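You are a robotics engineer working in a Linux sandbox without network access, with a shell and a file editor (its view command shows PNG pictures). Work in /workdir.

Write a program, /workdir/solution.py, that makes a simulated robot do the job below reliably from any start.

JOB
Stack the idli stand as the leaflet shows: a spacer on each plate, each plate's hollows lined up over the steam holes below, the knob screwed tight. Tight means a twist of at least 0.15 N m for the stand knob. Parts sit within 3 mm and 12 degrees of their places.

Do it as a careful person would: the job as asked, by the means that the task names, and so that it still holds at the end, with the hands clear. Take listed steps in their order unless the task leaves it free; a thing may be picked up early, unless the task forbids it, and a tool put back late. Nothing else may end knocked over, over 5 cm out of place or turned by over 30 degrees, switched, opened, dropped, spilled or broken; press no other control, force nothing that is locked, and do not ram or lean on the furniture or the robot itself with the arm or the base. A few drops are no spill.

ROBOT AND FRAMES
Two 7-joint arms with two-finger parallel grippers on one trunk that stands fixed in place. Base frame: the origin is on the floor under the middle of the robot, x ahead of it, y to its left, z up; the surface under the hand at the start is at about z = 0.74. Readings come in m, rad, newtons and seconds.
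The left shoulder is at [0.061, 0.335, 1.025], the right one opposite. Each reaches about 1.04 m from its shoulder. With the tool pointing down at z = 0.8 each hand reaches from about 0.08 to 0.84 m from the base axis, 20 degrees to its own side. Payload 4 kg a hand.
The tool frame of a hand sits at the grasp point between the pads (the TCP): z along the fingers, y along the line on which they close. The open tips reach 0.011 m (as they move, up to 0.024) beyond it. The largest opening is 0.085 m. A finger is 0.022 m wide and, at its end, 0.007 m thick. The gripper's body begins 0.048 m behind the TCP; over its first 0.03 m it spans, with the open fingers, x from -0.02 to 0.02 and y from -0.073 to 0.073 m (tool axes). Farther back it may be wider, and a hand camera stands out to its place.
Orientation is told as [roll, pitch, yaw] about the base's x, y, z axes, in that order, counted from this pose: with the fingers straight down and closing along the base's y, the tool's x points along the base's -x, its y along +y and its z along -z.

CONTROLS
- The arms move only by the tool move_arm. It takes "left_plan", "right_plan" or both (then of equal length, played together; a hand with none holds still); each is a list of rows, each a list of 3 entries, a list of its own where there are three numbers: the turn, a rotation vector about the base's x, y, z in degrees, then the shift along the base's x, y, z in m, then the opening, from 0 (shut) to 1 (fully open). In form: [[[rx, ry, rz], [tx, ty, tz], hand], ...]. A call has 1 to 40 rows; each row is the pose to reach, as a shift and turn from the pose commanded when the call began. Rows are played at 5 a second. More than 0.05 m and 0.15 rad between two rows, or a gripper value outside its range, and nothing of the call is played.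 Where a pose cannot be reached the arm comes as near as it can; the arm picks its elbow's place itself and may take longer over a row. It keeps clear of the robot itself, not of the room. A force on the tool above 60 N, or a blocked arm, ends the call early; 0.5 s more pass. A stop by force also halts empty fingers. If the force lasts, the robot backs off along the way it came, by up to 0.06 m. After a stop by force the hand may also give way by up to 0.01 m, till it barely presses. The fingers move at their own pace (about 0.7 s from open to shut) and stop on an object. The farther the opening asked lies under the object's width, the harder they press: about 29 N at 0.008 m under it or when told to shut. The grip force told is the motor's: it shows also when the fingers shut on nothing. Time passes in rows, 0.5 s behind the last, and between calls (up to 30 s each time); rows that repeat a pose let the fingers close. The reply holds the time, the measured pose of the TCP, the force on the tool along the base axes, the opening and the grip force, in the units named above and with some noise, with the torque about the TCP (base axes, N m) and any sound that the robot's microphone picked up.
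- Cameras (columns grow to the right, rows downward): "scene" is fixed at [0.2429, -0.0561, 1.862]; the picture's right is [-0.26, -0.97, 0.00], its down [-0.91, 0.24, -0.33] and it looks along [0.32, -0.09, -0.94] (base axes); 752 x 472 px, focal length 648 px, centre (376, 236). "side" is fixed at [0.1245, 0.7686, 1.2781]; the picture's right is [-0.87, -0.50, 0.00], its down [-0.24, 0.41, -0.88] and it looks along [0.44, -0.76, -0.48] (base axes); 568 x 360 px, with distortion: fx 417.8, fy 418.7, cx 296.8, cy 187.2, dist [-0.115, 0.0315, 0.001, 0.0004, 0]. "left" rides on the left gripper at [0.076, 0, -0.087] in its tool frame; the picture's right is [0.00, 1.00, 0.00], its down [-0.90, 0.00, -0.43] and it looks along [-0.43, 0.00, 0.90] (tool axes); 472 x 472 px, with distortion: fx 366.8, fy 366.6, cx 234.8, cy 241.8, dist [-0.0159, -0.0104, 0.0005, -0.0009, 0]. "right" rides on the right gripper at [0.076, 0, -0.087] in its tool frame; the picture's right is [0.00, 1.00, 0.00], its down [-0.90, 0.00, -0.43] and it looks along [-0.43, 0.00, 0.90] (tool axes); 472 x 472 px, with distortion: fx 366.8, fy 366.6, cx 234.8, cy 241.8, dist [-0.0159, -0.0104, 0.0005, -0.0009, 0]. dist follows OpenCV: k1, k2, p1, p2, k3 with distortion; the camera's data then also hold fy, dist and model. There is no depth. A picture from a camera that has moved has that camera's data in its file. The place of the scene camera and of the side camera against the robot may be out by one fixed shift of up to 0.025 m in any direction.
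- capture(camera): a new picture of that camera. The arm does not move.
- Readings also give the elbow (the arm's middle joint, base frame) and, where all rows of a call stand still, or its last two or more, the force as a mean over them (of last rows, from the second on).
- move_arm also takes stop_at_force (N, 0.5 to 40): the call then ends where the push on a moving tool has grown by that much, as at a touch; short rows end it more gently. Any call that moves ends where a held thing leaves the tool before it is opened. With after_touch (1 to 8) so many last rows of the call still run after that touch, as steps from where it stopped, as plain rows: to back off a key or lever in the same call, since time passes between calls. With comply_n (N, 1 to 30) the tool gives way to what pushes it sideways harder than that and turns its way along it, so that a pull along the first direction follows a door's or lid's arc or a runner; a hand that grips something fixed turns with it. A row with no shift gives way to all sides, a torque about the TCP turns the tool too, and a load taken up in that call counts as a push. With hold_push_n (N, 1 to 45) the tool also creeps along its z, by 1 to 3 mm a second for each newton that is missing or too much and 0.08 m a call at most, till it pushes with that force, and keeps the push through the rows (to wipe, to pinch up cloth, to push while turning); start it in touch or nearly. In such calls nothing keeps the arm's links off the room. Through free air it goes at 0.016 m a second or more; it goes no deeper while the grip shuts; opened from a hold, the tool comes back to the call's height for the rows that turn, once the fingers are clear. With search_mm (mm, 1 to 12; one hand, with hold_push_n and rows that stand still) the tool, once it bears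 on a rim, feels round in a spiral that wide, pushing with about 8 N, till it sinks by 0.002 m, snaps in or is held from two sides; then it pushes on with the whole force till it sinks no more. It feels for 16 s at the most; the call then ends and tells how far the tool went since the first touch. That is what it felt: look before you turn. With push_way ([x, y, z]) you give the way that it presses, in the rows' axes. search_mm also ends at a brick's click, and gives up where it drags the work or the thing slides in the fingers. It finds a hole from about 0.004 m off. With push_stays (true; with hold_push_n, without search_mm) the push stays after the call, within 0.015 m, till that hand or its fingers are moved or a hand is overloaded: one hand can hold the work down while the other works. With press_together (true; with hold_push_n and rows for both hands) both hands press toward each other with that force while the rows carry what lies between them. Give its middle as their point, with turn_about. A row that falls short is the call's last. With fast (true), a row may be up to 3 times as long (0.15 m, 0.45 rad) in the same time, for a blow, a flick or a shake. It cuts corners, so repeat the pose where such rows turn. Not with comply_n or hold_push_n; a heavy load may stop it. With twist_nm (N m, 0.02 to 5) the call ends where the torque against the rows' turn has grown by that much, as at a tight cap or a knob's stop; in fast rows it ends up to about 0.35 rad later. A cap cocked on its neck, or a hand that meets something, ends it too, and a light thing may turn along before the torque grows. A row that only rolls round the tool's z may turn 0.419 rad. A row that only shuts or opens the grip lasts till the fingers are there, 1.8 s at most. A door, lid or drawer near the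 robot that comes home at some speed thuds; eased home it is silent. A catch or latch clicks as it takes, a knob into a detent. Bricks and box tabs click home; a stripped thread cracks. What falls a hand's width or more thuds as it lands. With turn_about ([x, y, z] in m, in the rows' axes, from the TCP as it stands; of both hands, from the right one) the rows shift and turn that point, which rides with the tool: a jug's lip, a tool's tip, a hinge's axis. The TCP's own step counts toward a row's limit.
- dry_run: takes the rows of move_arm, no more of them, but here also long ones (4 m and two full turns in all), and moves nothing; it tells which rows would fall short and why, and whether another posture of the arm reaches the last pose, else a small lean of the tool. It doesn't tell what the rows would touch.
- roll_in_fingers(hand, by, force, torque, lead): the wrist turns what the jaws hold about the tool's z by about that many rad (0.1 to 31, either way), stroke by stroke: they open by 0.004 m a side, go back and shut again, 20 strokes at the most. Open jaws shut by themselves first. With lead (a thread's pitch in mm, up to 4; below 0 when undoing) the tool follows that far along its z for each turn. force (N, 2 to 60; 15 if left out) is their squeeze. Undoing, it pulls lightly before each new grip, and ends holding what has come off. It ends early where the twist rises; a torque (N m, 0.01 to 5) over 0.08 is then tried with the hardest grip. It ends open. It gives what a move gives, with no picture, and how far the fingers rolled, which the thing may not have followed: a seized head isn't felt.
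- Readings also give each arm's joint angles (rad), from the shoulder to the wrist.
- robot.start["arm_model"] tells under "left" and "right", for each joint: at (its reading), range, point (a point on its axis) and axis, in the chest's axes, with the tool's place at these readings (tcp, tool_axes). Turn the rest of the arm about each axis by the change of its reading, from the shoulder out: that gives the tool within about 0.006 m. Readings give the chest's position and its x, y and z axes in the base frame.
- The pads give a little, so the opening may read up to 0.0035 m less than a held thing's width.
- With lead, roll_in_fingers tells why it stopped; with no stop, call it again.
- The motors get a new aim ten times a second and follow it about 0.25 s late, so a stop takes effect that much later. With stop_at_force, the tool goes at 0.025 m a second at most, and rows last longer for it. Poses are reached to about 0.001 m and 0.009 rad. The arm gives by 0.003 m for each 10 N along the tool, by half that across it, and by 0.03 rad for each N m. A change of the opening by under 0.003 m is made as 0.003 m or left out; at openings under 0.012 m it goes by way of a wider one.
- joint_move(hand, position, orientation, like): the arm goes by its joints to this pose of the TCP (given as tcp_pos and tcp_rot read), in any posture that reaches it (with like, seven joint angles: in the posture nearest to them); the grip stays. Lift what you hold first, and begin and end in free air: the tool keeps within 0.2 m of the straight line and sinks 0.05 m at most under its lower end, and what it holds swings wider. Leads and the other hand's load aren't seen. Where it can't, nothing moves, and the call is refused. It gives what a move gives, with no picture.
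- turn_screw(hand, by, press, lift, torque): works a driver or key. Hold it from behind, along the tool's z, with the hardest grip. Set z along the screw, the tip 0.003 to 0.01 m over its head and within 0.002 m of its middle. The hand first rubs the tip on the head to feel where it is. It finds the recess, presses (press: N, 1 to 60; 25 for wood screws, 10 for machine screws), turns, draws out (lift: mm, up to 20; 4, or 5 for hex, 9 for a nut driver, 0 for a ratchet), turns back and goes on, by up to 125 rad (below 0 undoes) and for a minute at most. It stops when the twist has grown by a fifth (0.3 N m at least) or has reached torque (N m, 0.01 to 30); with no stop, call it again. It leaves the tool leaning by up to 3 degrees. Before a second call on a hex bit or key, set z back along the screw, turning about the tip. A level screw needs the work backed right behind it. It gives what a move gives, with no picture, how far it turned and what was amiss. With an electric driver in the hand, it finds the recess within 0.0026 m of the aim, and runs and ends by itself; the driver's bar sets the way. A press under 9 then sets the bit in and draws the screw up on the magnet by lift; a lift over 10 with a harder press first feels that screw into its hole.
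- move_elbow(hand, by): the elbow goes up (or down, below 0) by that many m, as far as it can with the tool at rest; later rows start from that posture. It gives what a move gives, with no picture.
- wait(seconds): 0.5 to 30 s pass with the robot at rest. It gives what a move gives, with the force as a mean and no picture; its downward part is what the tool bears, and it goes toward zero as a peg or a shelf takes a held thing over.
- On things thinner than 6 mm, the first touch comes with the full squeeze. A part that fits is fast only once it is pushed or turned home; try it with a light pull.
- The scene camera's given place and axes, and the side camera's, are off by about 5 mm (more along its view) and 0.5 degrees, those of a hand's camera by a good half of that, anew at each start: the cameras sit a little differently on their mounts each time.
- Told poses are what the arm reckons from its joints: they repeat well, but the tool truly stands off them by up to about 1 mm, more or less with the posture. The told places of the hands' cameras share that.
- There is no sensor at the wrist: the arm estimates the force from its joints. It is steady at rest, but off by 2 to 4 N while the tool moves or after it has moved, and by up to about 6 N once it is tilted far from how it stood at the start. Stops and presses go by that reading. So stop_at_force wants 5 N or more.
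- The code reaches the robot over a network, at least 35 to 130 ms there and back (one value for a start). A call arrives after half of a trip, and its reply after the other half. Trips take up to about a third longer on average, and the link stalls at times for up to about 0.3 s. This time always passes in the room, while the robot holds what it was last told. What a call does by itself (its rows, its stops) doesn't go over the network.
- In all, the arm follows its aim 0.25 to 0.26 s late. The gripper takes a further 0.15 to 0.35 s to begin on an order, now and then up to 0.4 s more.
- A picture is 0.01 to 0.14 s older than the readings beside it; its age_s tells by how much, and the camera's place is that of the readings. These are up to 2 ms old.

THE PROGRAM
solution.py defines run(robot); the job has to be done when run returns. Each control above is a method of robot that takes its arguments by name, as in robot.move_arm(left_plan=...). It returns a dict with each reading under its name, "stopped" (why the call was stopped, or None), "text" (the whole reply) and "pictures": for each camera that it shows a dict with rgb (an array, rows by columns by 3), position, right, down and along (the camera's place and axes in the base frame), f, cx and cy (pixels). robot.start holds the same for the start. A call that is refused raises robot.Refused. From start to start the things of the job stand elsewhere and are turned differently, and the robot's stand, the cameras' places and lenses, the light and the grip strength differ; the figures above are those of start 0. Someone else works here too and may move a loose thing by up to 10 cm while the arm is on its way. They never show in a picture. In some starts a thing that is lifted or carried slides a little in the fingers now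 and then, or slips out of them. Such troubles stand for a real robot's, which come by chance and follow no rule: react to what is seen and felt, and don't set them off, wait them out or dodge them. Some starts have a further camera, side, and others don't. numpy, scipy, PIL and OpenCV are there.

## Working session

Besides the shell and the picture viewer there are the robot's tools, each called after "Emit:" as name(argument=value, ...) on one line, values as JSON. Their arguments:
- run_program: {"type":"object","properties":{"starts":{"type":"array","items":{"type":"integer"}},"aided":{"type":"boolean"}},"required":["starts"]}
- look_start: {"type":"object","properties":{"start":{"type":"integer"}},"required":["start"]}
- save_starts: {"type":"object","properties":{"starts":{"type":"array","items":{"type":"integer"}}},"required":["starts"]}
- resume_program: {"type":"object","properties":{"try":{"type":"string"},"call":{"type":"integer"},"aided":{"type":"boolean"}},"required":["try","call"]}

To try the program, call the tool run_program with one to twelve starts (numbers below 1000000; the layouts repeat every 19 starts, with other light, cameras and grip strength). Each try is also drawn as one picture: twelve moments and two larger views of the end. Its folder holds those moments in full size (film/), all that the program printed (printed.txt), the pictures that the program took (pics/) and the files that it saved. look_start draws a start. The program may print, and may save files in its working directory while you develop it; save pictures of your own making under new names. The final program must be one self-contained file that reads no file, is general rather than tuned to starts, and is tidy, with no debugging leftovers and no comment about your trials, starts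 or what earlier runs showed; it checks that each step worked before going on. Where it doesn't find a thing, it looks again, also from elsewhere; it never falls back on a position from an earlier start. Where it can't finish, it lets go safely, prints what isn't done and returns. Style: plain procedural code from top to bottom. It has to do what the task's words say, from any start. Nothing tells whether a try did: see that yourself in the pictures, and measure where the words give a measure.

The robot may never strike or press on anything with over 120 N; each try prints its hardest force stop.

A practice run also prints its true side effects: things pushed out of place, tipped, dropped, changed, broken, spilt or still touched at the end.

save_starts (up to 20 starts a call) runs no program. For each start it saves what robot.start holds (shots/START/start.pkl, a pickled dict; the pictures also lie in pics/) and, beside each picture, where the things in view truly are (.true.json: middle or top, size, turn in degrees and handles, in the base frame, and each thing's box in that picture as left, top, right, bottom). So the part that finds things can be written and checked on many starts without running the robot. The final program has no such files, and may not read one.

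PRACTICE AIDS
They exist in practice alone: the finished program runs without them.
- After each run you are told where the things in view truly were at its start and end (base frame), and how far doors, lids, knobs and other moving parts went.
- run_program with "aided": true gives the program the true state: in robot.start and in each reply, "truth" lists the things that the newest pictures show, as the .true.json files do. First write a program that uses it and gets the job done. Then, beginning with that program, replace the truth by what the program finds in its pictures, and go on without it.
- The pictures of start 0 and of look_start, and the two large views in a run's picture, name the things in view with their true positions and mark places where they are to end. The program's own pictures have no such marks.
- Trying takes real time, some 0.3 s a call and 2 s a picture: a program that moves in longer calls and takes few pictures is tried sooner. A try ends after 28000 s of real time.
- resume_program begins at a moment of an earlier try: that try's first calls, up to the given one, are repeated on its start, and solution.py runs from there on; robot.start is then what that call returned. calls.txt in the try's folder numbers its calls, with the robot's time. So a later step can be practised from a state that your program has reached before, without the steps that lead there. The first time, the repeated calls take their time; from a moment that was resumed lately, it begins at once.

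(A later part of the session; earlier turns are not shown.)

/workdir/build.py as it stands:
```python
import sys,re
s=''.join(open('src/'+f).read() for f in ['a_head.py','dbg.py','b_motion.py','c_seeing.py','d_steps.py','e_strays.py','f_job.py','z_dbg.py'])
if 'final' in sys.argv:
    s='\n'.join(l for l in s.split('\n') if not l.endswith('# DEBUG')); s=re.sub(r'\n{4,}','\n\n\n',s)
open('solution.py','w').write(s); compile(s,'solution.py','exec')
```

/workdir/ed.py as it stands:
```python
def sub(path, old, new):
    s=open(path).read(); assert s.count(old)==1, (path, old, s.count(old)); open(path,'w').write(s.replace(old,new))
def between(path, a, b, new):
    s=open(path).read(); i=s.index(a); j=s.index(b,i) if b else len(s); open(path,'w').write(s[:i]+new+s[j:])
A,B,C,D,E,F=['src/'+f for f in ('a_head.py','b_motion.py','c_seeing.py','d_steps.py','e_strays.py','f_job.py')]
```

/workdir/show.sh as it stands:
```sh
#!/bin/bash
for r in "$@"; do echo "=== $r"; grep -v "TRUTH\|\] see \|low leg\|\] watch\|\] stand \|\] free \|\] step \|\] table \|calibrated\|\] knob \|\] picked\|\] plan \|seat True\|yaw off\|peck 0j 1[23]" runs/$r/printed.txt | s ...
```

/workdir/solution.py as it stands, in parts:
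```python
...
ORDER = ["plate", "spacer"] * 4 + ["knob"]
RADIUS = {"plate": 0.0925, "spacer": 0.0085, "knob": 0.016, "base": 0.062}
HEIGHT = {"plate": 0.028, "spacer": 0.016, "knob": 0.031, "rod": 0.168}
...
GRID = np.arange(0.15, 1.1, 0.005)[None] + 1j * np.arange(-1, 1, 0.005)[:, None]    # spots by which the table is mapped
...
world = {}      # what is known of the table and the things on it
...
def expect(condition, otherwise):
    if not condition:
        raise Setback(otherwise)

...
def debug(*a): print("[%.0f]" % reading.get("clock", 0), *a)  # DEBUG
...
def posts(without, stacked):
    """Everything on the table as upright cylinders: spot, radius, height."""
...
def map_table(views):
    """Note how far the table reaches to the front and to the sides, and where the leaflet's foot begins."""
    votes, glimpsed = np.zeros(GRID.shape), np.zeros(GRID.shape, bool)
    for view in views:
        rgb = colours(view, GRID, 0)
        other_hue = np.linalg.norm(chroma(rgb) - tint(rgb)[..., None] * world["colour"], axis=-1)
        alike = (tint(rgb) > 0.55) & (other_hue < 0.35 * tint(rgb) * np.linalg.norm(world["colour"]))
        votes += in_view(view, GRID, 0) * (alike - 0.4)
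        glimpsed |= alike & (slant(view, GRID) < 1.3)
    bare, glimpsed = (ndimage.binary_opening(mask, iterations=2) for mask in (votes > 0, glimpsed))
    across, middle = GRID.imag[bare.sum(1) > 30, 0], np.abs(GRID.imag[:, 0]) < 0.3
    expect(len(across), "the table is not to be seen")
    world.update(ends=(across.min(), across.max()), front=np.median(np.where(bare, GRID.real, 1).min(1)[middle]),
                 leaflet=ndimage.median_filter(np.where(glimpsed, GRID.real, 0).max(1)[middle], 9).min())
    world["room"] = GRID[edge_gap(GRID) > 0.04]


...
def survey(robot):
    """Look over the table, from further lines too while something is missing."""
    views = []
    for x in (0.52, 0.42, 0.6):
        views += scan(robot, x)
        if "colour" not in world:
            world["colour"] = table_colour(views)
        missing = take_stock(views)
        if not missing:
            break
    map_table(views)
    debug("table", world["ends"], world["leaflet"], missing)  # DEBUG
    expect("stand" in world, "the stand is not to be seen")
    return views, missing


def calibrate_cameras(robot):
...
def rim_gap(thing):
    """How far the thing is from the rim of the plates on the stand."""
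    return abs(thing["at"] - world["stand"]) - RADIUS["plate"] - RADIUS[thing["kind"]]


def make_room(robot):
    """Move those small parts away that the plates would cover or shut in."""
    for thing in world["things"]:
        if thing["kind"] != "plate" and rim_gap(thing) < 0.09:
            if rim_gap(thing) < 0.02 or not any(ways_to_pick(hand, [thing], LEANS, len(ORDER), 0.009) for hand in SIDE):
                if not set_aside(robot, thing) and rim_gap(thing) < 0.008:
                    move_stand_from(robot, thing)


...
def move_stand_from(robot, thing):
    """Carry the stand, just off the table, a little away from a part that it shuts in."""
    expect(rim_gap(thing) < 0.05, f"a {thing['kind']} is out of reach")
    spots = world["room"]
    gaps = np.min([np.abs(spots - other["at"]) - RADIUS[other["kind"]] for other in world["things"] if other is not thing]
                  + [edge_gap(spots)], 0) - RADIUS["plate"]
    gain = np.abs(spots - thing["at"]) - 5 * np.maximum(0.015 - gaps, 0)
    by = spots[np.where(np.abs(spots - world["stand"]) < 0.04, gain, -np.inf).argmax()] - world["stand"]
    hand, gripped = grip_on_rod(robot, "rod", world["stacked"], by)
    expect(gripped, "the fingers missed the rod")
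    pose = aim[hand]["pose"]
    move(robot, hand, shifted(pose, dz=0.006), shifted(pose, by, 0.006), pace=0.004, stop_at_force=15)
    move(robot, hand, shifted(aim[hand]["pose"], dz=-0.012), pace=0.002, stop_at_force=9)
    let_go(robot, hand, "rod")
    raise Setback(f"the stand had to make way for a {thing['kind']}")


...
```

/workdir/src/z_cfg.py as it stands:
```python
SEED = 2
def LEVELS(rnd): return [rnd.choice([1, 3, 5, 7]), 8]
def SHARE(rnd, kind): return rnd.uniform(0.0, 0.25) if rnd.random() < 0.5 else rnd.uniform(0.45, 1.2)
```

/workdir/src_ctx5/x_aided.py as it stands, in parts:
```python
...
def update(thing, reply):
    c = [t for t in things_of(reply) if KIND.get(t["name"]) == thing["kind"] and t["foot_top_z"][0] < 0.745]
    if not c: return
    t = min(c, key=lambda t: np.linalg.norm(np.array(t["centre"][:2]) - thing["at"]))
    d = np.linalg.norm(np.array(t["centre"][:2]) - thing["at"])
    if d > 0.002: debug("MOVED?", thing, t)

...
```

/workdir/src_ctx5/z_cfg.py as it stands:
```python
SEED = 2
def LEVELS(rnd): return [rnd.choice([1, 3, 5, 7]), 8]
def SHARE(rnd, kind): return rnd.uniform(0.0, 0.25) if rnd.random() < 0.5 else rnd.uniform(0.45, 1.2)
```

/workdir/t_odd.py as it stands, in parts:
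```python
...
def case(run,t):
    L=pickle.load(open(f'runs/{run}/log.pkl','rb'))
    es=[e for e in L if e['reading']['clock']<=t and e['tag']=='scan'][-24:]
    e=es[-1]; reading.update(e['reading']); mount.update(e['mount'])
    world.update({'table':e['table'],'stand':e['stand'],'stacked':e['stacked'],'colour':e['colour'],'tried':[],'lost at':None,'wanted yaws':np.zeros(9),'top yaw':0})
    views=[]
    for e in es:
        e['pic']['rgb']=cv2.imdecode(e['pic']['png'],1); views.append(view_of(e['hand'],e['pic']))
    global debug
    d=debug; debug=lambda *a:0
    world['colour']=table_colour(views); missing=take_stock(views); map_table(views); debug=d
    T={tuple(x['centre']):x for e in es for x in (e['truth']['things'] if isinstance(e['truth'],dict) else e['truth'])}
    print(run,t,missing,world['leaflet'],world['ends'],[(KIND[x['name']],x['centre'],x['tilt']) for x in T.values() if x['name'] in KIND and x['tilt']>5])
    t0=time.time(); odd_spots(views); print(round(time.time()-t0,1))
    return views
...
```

Emit:
run_program(starts=[11,14,17,9], aided=true)

```text
start 11: the program ran to its end; ended at 1528 s after 782 calls; force stops 0; side effects: none; picture: runs/025_start11/film.png
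truly, at the start (base frame, m): idli stand base middle [0.603, 0.06, 0.824], turned 93.0 degrees; idli plate middle [0.661, 0.28, 0.754], turned 110.0 degrees; plate spacer middle [0.454, -0.118, 0.748], turned 18.0 degrees; idli plate middle [0.65, -0.15, 0.754], turned 65.0 degrees; plate spacer middle [0.403, 0.074, 0.748], turned 3.0 degrees; idli plate middle [0.545, 0.449, 0.754], turned 119.0 degrees; plate spacer middle [0.5, 0.119, 0.748], turned -151.0 degrees; idli plate middle [0.567, -0.37, 0.754], turned 117.0 degrees; plate spacer middle [0.474, 0.051, 0.748], turned -97.0 degrees; stand knob middle [0.721, 0.068, 0.755], turned -112.0 degrees
truly, at the end (base frame, m): idli stand base middle [0.605, 0.059, 0.824], turned 77.0 degrees; idli plate middle [0.605, 0.058, 0.802], turned 93.0 degrees; plate spacer middle [0.605, 0.059, 0.856], turned -32.0 degrees; idli plate middle [0.605, 0.058, 0.77], turned 49.0 degrees; plate spacer middle [0.604, 0.058, 0.824], turned -44.0 degrees; idli plate middle [0.604, 0.059, 0.834], turned 48.0 degrees; plate spacer middle [0.605, 0.058, 0.792], turned -169.0 degrees; idli plate middle [0.605, 0.059, 0.866], turned 92.0 degrees; plate spacer middle [0.605, 0.059, 0.888], turned 99.0 degrees; stand knob middle [0.605, 0.059, 0.911], turned -115.0 degrees
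2j), 0.0)
[1227] see knob ((0.4-0.3j), 0.0)
[1232] picked knob 0.0002 0.0316 25.2 ((0.6+0.4j), 7.0, 'tilt', 0, 'yaw', 213)
[1232] low leg [0.065, -0.007, -0.067] [-0.057 -0.134 -0.16  16.923  0.   ]
[1234] watch -0j True
[1241] peck 0j 1.6 ((0.8-0.4j), 6.7, 'tilt', 1, 'yaw', 214)
[1246] peck (2.6+0j) 0.2 
[1252] peck 0j 4.3 ((1.5-0.3j), 6.5, 'tilt', 0, 'yaw', 213)
[1259] strokes ('left', array([  0.6028,   0.0601,   0.9119, 255.    ,   0.    ]), 270) 1.0435916438428012
[1262] stand (0.6025+0.0596j) 18.8 9 (-0.5-0.4j)
[1286] idle [ 0.09  0.09  0.11 -0.15 -0.19  0.06 -0.09 -0.13  0.01 -0.03 -0.01  0.2  -0.1   0.11] -0.00214285714285714
[1308] free 270 [-0.6, 2.0, 7.6] 0.05
[1330] free 540 [-0.7, 0.2, 4.7] -0.03
[1352] free 810 [-4.0, 2.4, 5.2] -0.02
[1375] free 1080 [-1.1, 0.2, 5.5] 0.0
[1398] free 1350 [-2.3, 0.9, 5.6] 0.01
[1422] free 1620 [-1.1, 2.8, 5.3] 0.08
[1445] free 1890 [-1.6, 2.6, 4.9] -0.1
[1449] knob 1890 ([0.603, 0.059, 0.912], -146.0) ([0.603, 0.059], 92.0) rel 122.0 [64.0, 109.0, 64.0, 108.0]
[1466] step 1905 [-2.7, 1.7, 16.1] -0.12 0.9048 None
[1467] step 1920 [-2.7, 1.7, 16.2] -0.26 0.9047 None
[1468] step 1935 [-1.1, 3.2, 15.1] -0.14 0.9045 None
[1470] step 1950 [-2.9, 1.1, 14.0] -0.11 0.9045 None
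[1471] step 1965 [-3.1, 2.5, 13.8] 0.03 0.9045 None
[1472] step 1980 [-2.7, 0.9, 13.4] 0.03 0.9045 None
[1474] step 1995 [-3.2, 2.7, 13.4] -0.02 0.9043 None
[1475] step 2010 [-2.6, 2.9, 15.2] 0.14 0.9042 0.1
[1477] step 2025 [-1.4, 1.7, 13.3] -0.07 0.9042 None
[1478] step 2040 [-1.8, 2.6, 13.4] -0.02 0.9041 None
[1480] step 2055 [-4.6, 1.5, 15.5] -0.04 0.9039 None
[1481] step 2070 [-4.5, 2.5, 13.7] -0.09 0.9038 None
[1482] step 2085 [-6.2, 2.1, 13.4] 0.1 0.9037 None
[1484] step 2100 [-2.7, 3.0, 13.1] 0.08 0.9033 0.2
[1485] step 2115 [-2.4, 1.3, 10.2] -0.01 0.9032 None
[1486] step 2130 [-4.3, 3.3, 12.9] 0.06 0.9031 None
[1488] step 2145 [-3.6, 1.9, 12.6] -0.1 0.903 None
[1489] step 2160 [-4.7, 2.4, 12.4] 0.03 0.9031 None
[1494] knob 2160 ([0.603, 0.059, 0.911], -56.0) ([0.603, 0.059], 92.0) rel 212.0 [64.0, 109.0, 63.0, 107.0]
[1511] step 2175 [-5.8, 3.5, 14.9] 0.08 0.9043 0.2
[1512] step 2190 [-4.5, 3.0, 15.9] 0.28 0.9041 0.4
[1514] step 2205 [-1.7, 1.5, 14.1] 0.19 0.9032 3.1
[1515] step 2220 [-0.8, 1.7, 12.0] 0.35 0.9019 3.3
[1517] step 2235 [-0.1, 0.1, 10.4] 0.24 0.9017 14.6
[1524] knob 2235 ([0.605, 0.059, 0.911], -115.0) ([0.605, 0.059], 77.0) rel 168.0 [49.0, 93.0, 48.0, 92.0]
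Done: the stand is stacked and the knob tightened with 0.26 N m.

start 14: the program ran to its end; ended at 1953 s after 952 calls; force stops 0; side effects: none; picture: runs/025_start14/film.png
truly, at the start (base frame, m): idli stand base middle [0.56, -0.1, 0.824], turned 90.0 degrees; idli plate middle [0.616, 0.093, 0.754], turned 101.0 degrees; plate spacer middle [0.383, -0.06, 0.748], turned -160.0 degrees; idli plate middle [0.605, -0.306, 0.754], turned 63.0 degrees; plate spacer middle [0.394, 0.0, 0.748], turned -62.0 degrees; idli plate middle [0.465, 0.348, 0.754], turned 157.0 degrees; plate spacer middle [0.438, 0.058, 0.748], turned 165.0 degrees; idli plate middle [0.485, -0.513, 0.754], turned 109.0 degrees; plate spacer middle [0.369, -0.187, 0.748], turned -134.0 degrees; stand knob middle [0.446, 0.002, 0.755], turned -50.0 degrees
truly, at the end (base frame, m): idli stand base middle [0.566, -0.095, 0.824], turned 81.0 degrees; idli plate middle [0.567, -0.095, 0.77], turned 98.0 degrees; plate spacer middle [0.566, -0.095, 0.792], turned 157.0 degrees; idli plate middle [0.566, -0.095, 0.802], turned 55.0 degrees; plate spacer middle [0.567, -0.095, 0.856], turned -104.0 degrees; idli plate middle [0.566, -0.095, 0.866], turned 145.0 degrees; plate spacer middle [0.566, -0.095, 0.888], turned 154.0 degrees; idli plate middle [0.567, -0.095, 0.834], turned 100.0 degrees; stand knob middle [0.566, -0.095, 0.911], turned 11.0 degrees
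0j), 0.0)
[1627] picked knob -0.0002 0.0314 38.0 ((0.3-0.1j), 6.7, 'tilt', 0, 'yaw', 157)
[1627] low leg [0.074, 0.002, -0.058] [ -0.034   0.138  -0.16  -16.154   0.   ]
[1630] watch (-0.1-0.1j) True
[1636] peck 0j 1.9 ((-0.1+0.1j), 5.8, 'tilt', 0, 'yaw', 157)
[1642] peck (2.6+0j) -0.6 
[1648] peck 0j 1.7 ((0.2+0.1j), 5.6, 'tilt', 0, 'yaw', 157)
[1654] peck (1.3+2.3j) -0.3 
[1659] peck (-1.3+2.3j) -0.3 
[1665] peck (-2.6+0j) 4.5 
[1671] strokes ('right', array([  0.5639,  -0.0968,   0.9121, -45.    ,   0.    ]), 270) 1.1014221550708654
[1681] stand (0.5639-0.0965j) 65.7 12 (-0.1+0.5j)
[1706] idle [0.06 0.13 0.05 0.02 0.06 0.09 0.05 0.04 0.14 0.11 0.07 0.1  0.17 0.14] 0.08785714285714286
[1728] free 270 [-2.5, -0.9, 4.3] 0.02
[1751] free 540 [-2.4, 2.3, 5.5] 0.12
[1775] free 810 [-1.9, 3.0, 5.4] 0.01
[1799] free 1080 [-2.8, 2.7, 6.3] 0.11
[1822] free 1350 [-1.3, 1.7, 5.0] -0.05
[1847] free 1620 [-1.4, 2.8, 6.3] 0.09
[1871] free 1890 [-0.5, 1.8, 5.1] 0.02
[1875] knob 1890 ([0.564, -0.096, 0.912], -21.0) ([0.564, -0.096], 90.0) rel 249.0 [108.0, 65.0, 110.0, 155.0]
[1891] step 1905 [-2.6, 1.1, 15.1] 0.0 0.9061 None
[1892] step 1920 [-1.9, 1.2, 14.5] 0.03 0.9061 None
[1894] step 1935 [-1.4, 0.7, 14.2] -0.04 0.906 None
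[1895] step 1950 [-2.1, 0.2, 14.5] 0.07 0.906 None
[1897] step 1965 [-2.4, 0.0, 14.4] 0.02 0.9059 None
[1898] step 1980 [-2.8, 1.3, 13.5] 0.06 0.906 None
[1900] step 1995 [-4.2, 0.0, 13.4] 0.14 0.9059 0.0
[1901] step 2010 [-4.8, 1.1, 14.7] 0.07 0.9059 0.1
[1903] step 2025 [-3.0, 1.4, 13.7] 0.02 0.9058 None
[1904] step 2040 [-3.2, 1.2, 13.6] -0.02 0.9057 None
[1906] step 2055 [-3.0, 2.0, 13.2] -0.01 0.9057 None
[1907] step 2070 [-3.4, 2.6, 13.0] -0.03 0.9056 None
[1908] step 2085 [-1.1, 1.7, 14.0] 0.01 0.9055 None
[1910] step 2100 [-3.4, 1.0, 14.6] -0.03 0.9055 None
[1911] step 2115 [-3.4, 1.4, 15.5] 0.04 0.9052 None
[1913] step 2130 [-4.3, 1.4, 15.2] 0.03 0.9052 None
[1914] step 2145 [-3.6, 1.0, 14.3] 0.16 0.9051 0.7
[1916] step 2160 [-4.2, 2.4, 14.9] 0.17 0.9051 0.9
[1920] knob 2160 ([0.565, -0.096, 0.911], 69.0) ([0.565, -0.096], 89.0) rel 340.0 [107.0, 65.0, 109.0, 154.0]
[1936] step 2175 [-5.0, -1.5, 16.7] 0.05 0.905 0.1
[1937] step 2190 [-4.2, 2.6, 15.2] 0.16 0.9049 1.2
[1939] step 2205 [-2.7, 1.7, 14.6] 0.32 0.9049 1.4
[1941] step 2220 [-0.6, 2.8, 13.3] 0.22 0.9046 8.8
[1946] knob 2220 ([0.566, -0.095, 0.911], 11.0) ([0.566, -0.095], 81.0) rel 290.0 [98.0, 55.0, 100.0, 145.0]
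Done: the stand is stacked and the knob tightened with 0.24 N m.

start 17: the program ran to its end; ended at 1400 s after 773 calls; force stops 0; side effects: idli knob on the floor; picture: runs/025_start17/film.png
truly, at the start (base frame, m): idli stand base middle [0.544, 0.038, 0.824], turned 104.0 degrees; idli plate middle [0.547, 0.233, 0.754], turned 96.0 degrees; plate spacer middle [0.674, -0.008, 0.748], turned 162.0 degrees; idli plate middle [0.68, -0.246, 0.754], turned 3.0 degrees; plate spacer middle [0.41, 0.033, 0.748], turned 126.0 degrees; idli plate middle [0.531, 0.503, 0.754], turned 10.0 degrees; plate spacer middle [0.44, 0.361, 0.748], turned 146.0 degrees; idli plate middle [0.445, -0.309, 0.754], turned 18.0 degrees; plate spacer middle [0.465, -0.132, 0.748], turned 124.0 degrees; stand knob middle [0.365, 0.162, 0.755], turned -145.0 degrees; idli stand leaflet middle [0.826, 0.148, 0.873], turned -88.0 degrees
truly, at the end (base frame, m): idli stand base middle [0.545, 0.038, 0.824], turned 104.0 degrees; idli plate middle [0.546, 0.038, 0.77], turned 96.0 degrees; plate spacer middle [0.546, 0.038, 0.792], turned -169.0 degrees; idli plate middle [0.546, 0.038, 0.802], turned 50.0 degrees; plate spacer middle [0.546, 0.037, 0.856], turned 129.0 degrees; idli plate middle [0.546, 0.038, 0.866], turned -39.0 degrees; plate spacer middle [0.546, 0.038, 0.888], turned 147.0 degrees; idli plate middle [0.546, 0.038, 0.834], turned 6.0 degrees; plate spacer middle [0.546, 0.038, 0.824], turned 94.0 degrees; stand knob middle [0.127, 0.344, 0.016], turned 17.0 degrees
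24], 94.0, 0), ('knob', [0.127, 0.344, 0.016], 17.0, 180)]
[941] stock 8 (0.5461+0.0366j) []
[969] stock 8 (0.5462+0.037j) []
[1006] stock 8 (0.5458+0.0369j) []
[1006] table (-0.6299999999999997, 0.6650000000000014) 0.7250000000000005 ['knob']
[1033] odd []
[1063] stray knob 0.126 [ 0.5942 -0.0079  0.8748 -0.193   0.7039  0.6836] 0.274 []
[1063] odd []
[1063] yaw off -0.1
Setback: no knob is to be seen.
[1063] TRUTH [('base', [0.545, 0.038, 0.824], 104.0, 0), ('plate', [0.546, 0.038, 0.77], 96.0, 0), ('spacer', [0.546, 0.038, 0.792], -169.0, 0), ('plate', [0.546, 0.038, 0.802], 50.0, 0), ('spacer', [0.546, 0.037, 0.856], 129.0, 0), ('plate', [0.546, 0.038, 0.866], -39.0, 0), ('spacer', [0.546, 0.038, 0.888], 147.0, 0), ('plate', [0.546, 0.038, 0.834], 6.0, 0), ('spacer', [0.546, 0.038, 0.824], 94.0, 0), ('knob', [0.127, 0.344, 0.016], 17.0, 180)]
[1100] stock 8 (0.5461+0.0366j) []
[1129] stock 8 (0.5462+0.0369j) []
[1166] stock 8 (0.5462+0.0369j) []
[1166] table (-0.6299999999999997, 0.6650000000000014) 0.7250000000000005 ['knob']
[1193] odd []
[1223] stray knob 0.126 [ 0.5938 -0.0081  0.8748 -0.2029  0.7014  0.6833] 0.27 []
[1223] odd []
[1223] yaw off -0.1
Setback: no knob is to be seen.
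[1223] TRUTH [('base', [0.545, 0.038, 0.824], 104.0, 0), ('plate', [0.546, 0.038, 0.77], 96.0, 0), ('spacer', [0.546, 0.038, 0.792], -169.0, 0), ('plate', [0.546, 0.038, 0.802], 50.0, 0), ('spacer', [0.546, 0.037, 0.856], 129.0, 0), ('plate', [0.546, 0.038, 0.866], -39.0, 0), ('spacer', [0.546, 0.038, 0.888], 147.0, 0), ('plate', [0.546, 0.038, 0.834], 6.0, 0), ('spacer', [0.546, 0.038, 0.824], 94.0, 0), ('knob', [0.127, 0.344, 0.016], 17.0, 180)]
[1260] stock 8 (0.5457+0.0368j) []
[1288] stock 8 (0.5457+0.0368j) []
[1325] stock 8 (0.5457+0.0368j) []
[1325] table (-0.6299999999999997, 0.6700000000000015) 0.7250000000000005 ['knob']
[1352] odd []
[1382] stray knob 0.126 [ 0.5938 -0.0081  0.875  -0.1717  0.7134  0.6794] 0.266 []
[1382] odd []
[1382] yaw off -0.1
Setback: no knob is to be seen.
[1382] TRUTH [('base', [0.545, 0.038, 0.824], 104.0, 0), ('plate', [0.546, 0.038, 0.77], 96.0, 0), ('spacer', [0.546, 0.038, 0.792], -169.0, 0), ('plate', [0.546, 0.038, 0.802], 50.0, 0), ('spacer', [0.546, 0.037, 0.856], 129.0, 0), ('plate', [0.546, 0.038, 0.866], -39.0, 0), ('spacer', [0.546, 0.038, 0.888], 147.0, 0), ('plate', [0.546, 0.038, 0.834], 6.0, 0), ('spacer', [0.546, 0.038, 0.824], 94.0, 0), ('knob', [0.127, 0.344, 0.016], 17.0, 180)]
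Not done: knob, tightening the knob

start 9: the program ran to its end; ended at 1717 s after 954 calls; force stops 0; side effects: none; picture: runs/025_start9/film.png
truly, at the start (base frame, m): idli stand base middle [0.66, 0.05, 0.824], turned 90.0 degrees; idli plate middle [0.658, 0.253, 0.754], turned 89.0 degrees; plate spacer middle [0.533, 0.361, 0.748], turned -115.0 degrees; idli plate middle [0.7, -0.15, 0.754], turned 65.0 degrees; plate spacer middle [0.49, -0.18, 0.748], turned -12.0 degrees; idli plate middle [0.679, 0.515, 0.754], turned -84.0 degrees; plate spacer middle [0.45, 0.127, 0.748], turned -51.0 degrees; idli plate middle [0.565, -0.337, 0.754], turned 85.0 degrees; plate spacer middle [0.56, 0.001, 0.748], turned -27.0 degrees; stand knob middle [0.484, 0.005, 0.755], turned -150.0 degrees
truly, at the end (base frame, m): idli stand base middle [0.754, 0.024, 0.824], turned 90.0 degrees; idli plate middle [0.754, 0.023, 0.802], turned 108.0 degrees; plate spacer middle [0.533, 0.361, 0.748], turned -115.0 degrees; idli plate middle [0.755, 0.023, 0.77], turned 63.0 degrees; plate spacer middle [0.731, -0.029, 0.831], turned -29.0 degrees; idli plate middle [0.679, 0.515, 0.754], turned -84.0 degrees; plate spacer middle [0.754, 0.023, 0.824], turned 38.0 degrees; idli plate middle [0.755, 0.024, 0.834], turned 62.0 degrees; stand knob middle [0.484, 0.005, 0.755], turned -150.0 degrees
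.516j)), ('spacer', (0.534+0.363j)), ('knob', (0.486+0.007j))]
[1425] stock 5 (0.7564+0.0242j) [('plate', (0.68+0.517j)), ('spacer', (0.534+0.363j)), ('knob', (0.486+0.007j))]
[1425] table (-0.6299999999999997, 0.6750000000000016) 0.6850000000000005 ['spacer']
Setback: the rod is out of reach.
[1454] TRUTH [('base', [0.754, 0.024, 0.824], 90.0, 0), ('plate', [0.754, 0.023, 0.802], 108.0, 0), ('spacer', [0.533, 0.361, 0.748], -115.0, 0), ('plate', [0.755, 0.023, 0.77], 63.0, 0), ('spacer', [0.731, -0.029, 0.831], -29.0, 90), ('plate', [0.679, 0.515, 0.754], -84.0, 0), ('spacer', [0.754, 0.023, 0.824], 38.0, 0), ('plate', [0.755, 0.024, 0.834], 62.0, 0), ('knob', [0.484, 0.005, 0.755], -150.0, 0)]
[1486] stock 5 (0.7566+0.0237j) [('plate', (0.68+0.517j)), ('spacer', (0.534+0.363j)), ('knob', (0.486+0.007j))]
[1514] stock 5 (0.7566+0.0237j) [('plate', (0.68+0.517j)), ('spacer', (0.534+0.363j)), ('knob', (0.486+0.007j))]
[1551] stock 5 (0.7563+0.025j) [('plate', (0.68+0.517j)), ('spacer', (0.534+0.363j)), ('knob', (0.486+0.007j))]
[1551] table (-0.6249999999999997, 0.6700000000000015) 0.6850000000000005 ['spacer']
Setback: the rod is out of reach.
[1579] TRUTH [('base', [0.754, 0.024, 0.824], 90.0, 0), ('plate', [0.754, 0.023, 0.802], 108.0, 0), ('spacer', [0.533, 0.361, 0.748], -115.0, 0), ('plate', [0.755, 0.023, 0.77], 63.0, 0), ('spacer', [0.731, -0.029, 0.831], -29.0, 90), ('plate', [0.679, 0.515, 0.754], -84.0, 0), ('spacer', [0.754, 0.023, 0.824], 38.0, 0), ('plate', [0.755, 0.024, 0.834], 62.0, 0), ('knob', [0.484, 0.005, 0.755], -150.0, 0)]
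[1612] stock 5 (0.7564+0.024j) [('plate', (0.681+0.516j)), ('spacer', (0.534+0.363j)), ('knob', (0.486+0.007j))]
[1640] stock 5 (0.7564+0.024j) [('plate', (0.681+0.516j)), ('spacer', (0.534+0.363j)), ('knob', (0.486+0.007j))]
[1676] stock 5 (0.7565+0.0243j) [('plate', (0.681+0.517j)), ('spacer', (0.534+0.363j)), ('knob', (0.486+0.007j))]
[1676] table (-0.6299999999999997, 0.6700000000000015) 0.6850000000000005 ['spacer']
Setback: the rod is out of reach.
[1704] TRUTH [('base', [0.754, 0.024, 0.824], 90.0, 0), ('plate', [0.754, 0.023, 0.802], 108.0, 0), ('spacer', [0.533, 0.361, 0.748], -115.0, 0), ('plate', [0.755, 0.023, 0.77], 63.0, 0), ('spacer', [0.731, -0.029, 0.831], -29.0, 90), ('plate', [0.679, 0.515, 0.754], -84.0, 0), ('spacer', [0.754, 0.023, 0.824], 38.0, 0), ('plate', [0.755, 0.024, 0.834], 62.0, 0), ('knob', [0.484, 0.005, 0.755], -150.0, 0)]
Not done: spacer, plate, spacer, knob, tightening the knob
```

```bash
cd /workdir && N=40 W=170 ./show.sh 025_start9 025_start11 025_start14; grep "\] table" runs/025_start9/printed.txt | cut -c1-100 | head -4
```

```text
=== 025_start9
[51] stock 0 (0.6555+0.0511j)
[112] stock 0 (0.6613+0.0506j)
Setback: the stand is no longer where it was.
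[187] stock 0 (0.7507+0.0268j)
[215] DROP PLAN [5, 8]
[443] DROPPED spacer 9 14 [ 0.7561 0.0241 0.9399 -314.7698 31.1119]
Setback: forced drop.
[478] stock 5 (0.7563+0.024j)
[506] stock 5 (0.7563+0.024j)
[543] stock 5 (0.7565+0.0243j)
Setback: the rod is out of reach.
[604] stock 5 (0.7568+0.0238j)
[632] stock 5 (0.7568+0.0238j)
[668] stock 5 (0.7558+0.025j)
Setback: the rod is out of reach.
[728] stock 5 (0.7567+0.0241j)
[757] stock 5 (0.7567+0.0241j)
[793] stock 5 (0.7559+0.0243j)
Setback: the rod is out of reach.
[854] stock 5 (0.756+0.0243j)
[882] stock 5 (0.756+0.0243j)
[920] stock 5 (0.7555+0.0242j)
Setback: the rod is out of reach.
[981] stock 5 (0.7564+0.0242j)
[1009] stock 5 (0.7564+0.0242j)
[1046] stock 5 (0.7559+0.0246j)
Setback: the rod is out of reach.
[1108] stock 5 (0.7565+0.0239j)
[1136] stock 5 (0.7565+0.0239j)
[1172] stock 5 (0.7567+0.0242j)
Setback: the rod is out of reach.
[1233] stock 5 (0.7568+0.0242j)
[1261] stock 5 (0.7568+0.0242j)
[1299] stock 5 (0.7562+0.0243j)
Setback: the rod is out of reach.
[1360] stock 5 (0.7568+0.024j)
[1388] stock 5 (0.7568+0.024j)
[1425] stock 5 (0.7564+0.0242j)
Setback: the rod is out of reach.
[1486] stock 5 (0.7566+0.0237j)
=== 025_start11
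[51] stock 0 (0.6+0.0672j)
[113] stock 0 (0.6017+0.0605j)
[192] DROP PLAN [7, 8]
[462] DROPPED spacer 6 12 [ 0.5798 0.0585 0.9394 0.0611 31.1118]
Setback: forced drop.
[503] stock 7 (0.6028+0.0601j)
[532] stock 7 (0.6028+0.0601j)
[569] stock 7 (0.6019+0.0595j)
[605] probe False 0.0081
[611] odd []
[646] stray spacer 0.126 [ 0.5519 0.045 0.8632 0.7615 -0.6472 0.0357] 0.434 [([0.552, 0.045, 0.863], 90)]
[646] odd []
[646] righting 3.32 ('left', ([ 0.5458, 0.0502, 0.856 , 139.6362, -20. ]), ([ 0.5 , 0.29 , 0.7429, 79.6362, 45. ]))
[661] down [ 0.2698 -1.4653 2.9716]
[663] gripped 0.0179 ((-7.5+0.6j), 3.0, 'tilt', 86, 'yaw', 89)
[720] stock 7 (0.602+0.0603j)
[785] DROPPED knob 7 12 [ 0.6026 0.0592 0.9404 -269.9035 15.0688]
Setback: forced drop.
[817] stock 8 (0.6018+0.0603j)
[845] stock 8 (0.6018+0.0603j)
[880] stock 8 (0.6016+0.0597j)
[915] probe False 0.0199
[921] odd []
[957] stray knob 0.126 [ 0.548 0.0433 0.8721 -0.9529 0.0795 0.2927] 0.461 [([0.555, 0.043, 0.87], 73)]
[957] odd [((0.43-0.04j), 0.1)]
[957] righting 3.23 ('right', ([ 0.5445, 0.0436, 0.8633, -4.7701, 10. ]), ([ 0.5 , -0.175 , 0.7489, -34.7701, -55. ]))
[976] down [ 0.2914 -0.1817 -0.244 ]
[978] gripped 0.0316 ((10.4+0.1j), 4.8, 'tilt', 74, 'yaw', 27)
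[1036] stock 8 (0.602+0.0602j)
[1064] stock 8 (0.602+0.0602j)
[1100] stock 8 (0.6017+0.0599j)
[1128] odd [((0.5-0.175j), 0.54)]
[1171] stray knob 0 [ 0.5015 -0.1774 0.7607 0.0213 0.0097 0.9997] 0.395 [([0.502, -0.178, 0.755], 0)]
[1207] stock 8 (0.6019+0.0605j)
[1241] peck 0j 1.6 ((0.8-0.4j), 6.7, 'tilt', 1, 'yaw', 214)
[1246] peck (2.6+0j) 0.2 
[1252] peck 0j 4.3 ((1.5-0.3j), 6.5, 'tilt', 0, 'yaw', 213)
[1259] strokes ('left', ([ 0.6028, 0.0601, 0.9119, 255. , 0. ]), 270) 1.0435916438428012
[1286] idle [ 0.09 0.09 0.11 -0.15 -0.19 0.06 -0.09 -0.13 0.01 -0.03 -0.01 0.2 -0.1 0.11] -0.00214285714285714
Done: the stand is stacked and the knob tightened with 0.26 N m.
=== 025_start14
[52] stock 0 (0.5637-0.0933j)
[113] stock 0 (0.5609-0.0992j)
[141] DROP PLAN [3, 8]
[265] DROPPED spacer 7 14 [ 0.5081 -0.1225 0.9403 261.5176 24.9237]
Setback: forced drop.
[300] stock 3 (0.563-0.0973j)
[331] stock 3 (0.563-0.0973j)
[374] stock 3 (0.563-0.0973j)
[407] odd [((0.52-0.25j), 0.59), ((0.47+0.245j), 0.15), ((0.5+0.25j), 0.14), ((0.365+0.32j), 0.13)]
[444] stray spacer 0 [ 0.5186 -0.254 0.7492 -0.3987 -0.917 0.0152] 0.592 [([0.518, -0.254, 0.749], 90)]
[444] righting 1.66 ('right', ([ 0.5166, -0.2586, 0.7421, -293.4974, 40. ]), ([ 0.5 , -0.3 , 0.7431, -263.4974, -49.1288]))
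[456] down [0.202 0.565 0.206]
[458] gripped 0.0181 ((4.7-0.2j), 6.7, 'tilt', 90, 'yaw', 271)
[509] stock 3 (0.5634-0.0972j)
[756] DROPPED knob 0 12 [ 0.4485 -0.0019 0.8726 -0.0297 15.0115]
Setback: forced drop.
[798] stock 8 (0.5646-0.0962j)
[828] stock 8 (0.5646-0.0962j)
[866] stock 8 (0.5646-0.0962j)
[893] odd [((0.445-0.06j), 0.51)]
[946] stray knob 0 [ 0.4474 -0.0635 0.7487 0.0227 -0.0367 -0.9991] 0.622 [([0.447, -0.063, 0.756], 180)]
[946] righting 13.84 ('left', ([ 0.441 , -0.0654, 0.7421, 16.7343, 20. ]), ([ 0.5 , 0.15 , 0.7491, 16.7343, 45. ]))
[966] down [-0.336 0.0177 -0.1954]
[968] gripped 0.0314 ((6.7+0.5j), 13.8, 'tilt', 180, 'yaw', 20)
[1028] stock 8 (0.5647-0.0964j)
[1058] stock 8 (0.5647-0.0964j)
[1096] stock 8 (0.5647-0.0964j)
[1124] odd [((0.505+0.155j), 0.64)]
[1160] stray knob 0 [ 0.5131 0.1516 0.7488 0.0353 -0.0176 -0.9992] 0.644 [([0.512, 0.152, 0.756], 180)]
[1160] righting 9.89 ('left', ([ 0.5191, 0.1486, 0.7421, 153.467 , 20. ]), ([ 0.5 , 0.15 , 0.7491, 93.467 , -55. ]))
[1176] down [-0.2889 0.2459 -0.4954]
[1178] gripped 0.0311 ((7.6+0.3j), 14.1, 'tilt', 180, 'yaw', 243)
[1235] stock 8 (0.5645-0.0961j)
[1264] stock 8 (0.5645-0.0961j)
[1302] stock 8 (0.5645-0.0961j)
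[1329] odd [((0.5+0.175j), 0.66)]
[1371] stray knob 0 [ 0.4983 0.1621 0.7569 0.0108 -0.9219 0.3873] 0.443 [([0.498, 0.168, 0.754], 66)]
[1371] righting 1.0 ('left', ([ 0.4984, 0.1554, 0.746 , 270.6718, -20. ]), ([ 0.5 , 0.16 , 0.7491, 270.6718, 45. ]))
[1383] down [ 0.3657 -0.3592 0.0176]
[1384] gripped 0.0314 ((-12.9+0.4j), 7.9, 'tilt', 66, 'yaw', 104)
[51] table (-0.6249999999999997, 0.6700000000000015) 0.8500000000000006 []
[187] table (-0.6249999999999997, 0.6700000000000015) 0.8550000000000006 []
[543] table (-0.6299999999999997, 0.6700000000000015) 0.6850000000000005 ['spacer']
[668] table (-0.6249999999999997, 0.6750000000000016) 0.6850000000000005 ['spacer']
```

```bash
cd /workdir && python - <<'EOF'
from ed import *
sub(D,'''    world.update(ends=(across.min(), across.max()), front=np.median(np.where(bare, GRID.real, 1).min(1)[middle]),
                 leaflet=ndimage.median_filter(np.where(glimpsed, GRID.real, 0).max(1)[middle], 9).min())
''','''    for spot, radius, _ in posts(None, world["stacked"]):
        glimpsed |= (np.abs(GRID.real - spot.real) < radius) & (np.abs(GRID.imag - spot.imag) < radius + 0.02)
    world.update(ends=(across.min(), across.max()), front=np.median(np.where(bare, GRID.real, 1).min(1)[middle]),
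                 leaflet=ndimage.median_filter(np.where(glimpsed, GRID.real, 0).max(1)[middle], 9).min())
''')
sub(D,'''    map_table(views)
    debug("table", world["ends"], world["leaflet"], missing)  # DEBUG
    expect("stand" in world, "the stand is not to be seen")
''','''    expect("stand" in world, "the stand is not to be seen")
    map_table(views)
    debug("table", np.round([*world["ends"], world["front"], world["leaflet"]], 3), world["colour"], missing)  # DEBUG
''')
sub(D,'''    """Move those small parts away that the plates would cover or shut in."""
''','''    """See that the plates will not touch the leaflet, and move those small parts away that they would cover or shut in."""
    leaflet = {"kind": "leaflet", "at": complex(world["leaflet"], world["stand"].imag)}
    if not world["stacked"] and rim_gap(leaflet) < -0.008:
        move_stand_from(robot, leaflet)
''')
sub(A,'''"knob": 0.016, "base": 0.062}''','''"knob": 0.016, "base": 0.062, "leaflet": 0.0}''')
sub(D,'''a little away from a part that it shuts in."""''','''a little away from a thing that it stands too near."""''')
EOF
cat > t_leaf.py <<'EOF'
from t_odd import *
for run,t in (('025_start9',545),('025_start9',190),('025_start9',1680),('025_start17',1006),('025_start14',866),('024_start15',907)):
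    case(run,t)
EOF
python t_leaf.py; sed -i 's/^def SHARE.*/def SHARE(rnd, kind): return rnd.uniform(0.0, 0.25) if rnd.random() < 0.5 else rnd.uniform(0.45, 1.2)/' src/z_cfg.py; python build.py final; wc solution.py; grep -n "debug\|DEBUG\|truth\|SPY\|VERBOSE" solution.py; awk 'length>130' solution.py | wc -l; python -m pyflakes solution.py 2>&1 | head
```

```text
025_start9 545 ['spacer'] 0.8450000000000006 (-0.6299999999999997, 0.6700000000000015) [('spacer', [0.731, -0.029, 0.831], 90)]
[540] odd [((0.75+0.13j), 0.12), ((0.69+0.41j), 0.12), ((0.58+0.545j), 0.12), ((0.745+0.43j), 0.11), ((0.71+0.62j), 0.11), ((0.59+0.57j), 0.11), ((0.475-0.02j), 0.11), ((0.65+0.02j), 0.1)]
0.5
025_start9 190 [] 0.8550000000000006 (-0.6249999999999997, 0.6700000000000015) []
[184] odd [((0.5-0.09j), 0.37), ((0.71-0.01j), 0.18), ((0.73+0.08j), 0.17), ((0.575+0.315j), 0.15), ((0.46-0.335j), 0.14), ((0.475-0.02j), 0.12), ((0.625+0.155j), 0.11), ((0.555+0.24j), 0.11), ((0.6-0.135j), 0.1), ((0.47-0.37j), 0.1)]
0.4
025_start9 1680 ['spacer'] 0.8450000000000006 (-0.6299999999999997, 0.6700000000000015) [('spacer', [0.731, -0.029, 0.831], 90)]
[1673] odd [((0.58+0.54j), 0.14), ((0.755+0.13j), 0.13), ((0.69+0.41j), 0.12), ((0.59+0.57j), 0.11), ((0.745+0.43j), 0.11), ((0.475-0.02j), 0.1), ((0.705+0.625j), 0.1), ((0.65+0.02j), 0.1)]
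0.5
025_start17 1006 ['knob'] 0.7250000000000005 (-0.6299999999999997, 0.6650000000000014) [('knob', [0.127, 0.344, 0.016], 180)]
[1004] odd []
0.4
025_start14 866 [] 0.7600000000000006 (-0.6749999999999997, 0.5800000000000014) [('knob', [0.447, -0.063, 0.756], 180)]
[863] odd []
0.4
024_start15 907 [] 0.7450000000000006 (-0.6699999999999997, 0.6750000000000016) [('knob', [0.498, -0.241, 0.754], 66)]
[904] odd [((0.72+0.16j), 0.36), ((0.49-0.255j), 0.14), ((0.725+0.105j), 0.1)]
0.4
 1357  8661 68915 solution.py
3
python3.13: No module named pyflakes
```

```bash
cd /workdir && python build.py && rm -rf runs/01[0-9]_*/log.pkl.bak; df -h /workdir | tail -1; du -sh runs
```

```text
/dev/vda        252G  5.1G   77G   7% /
3.6G	runs
```

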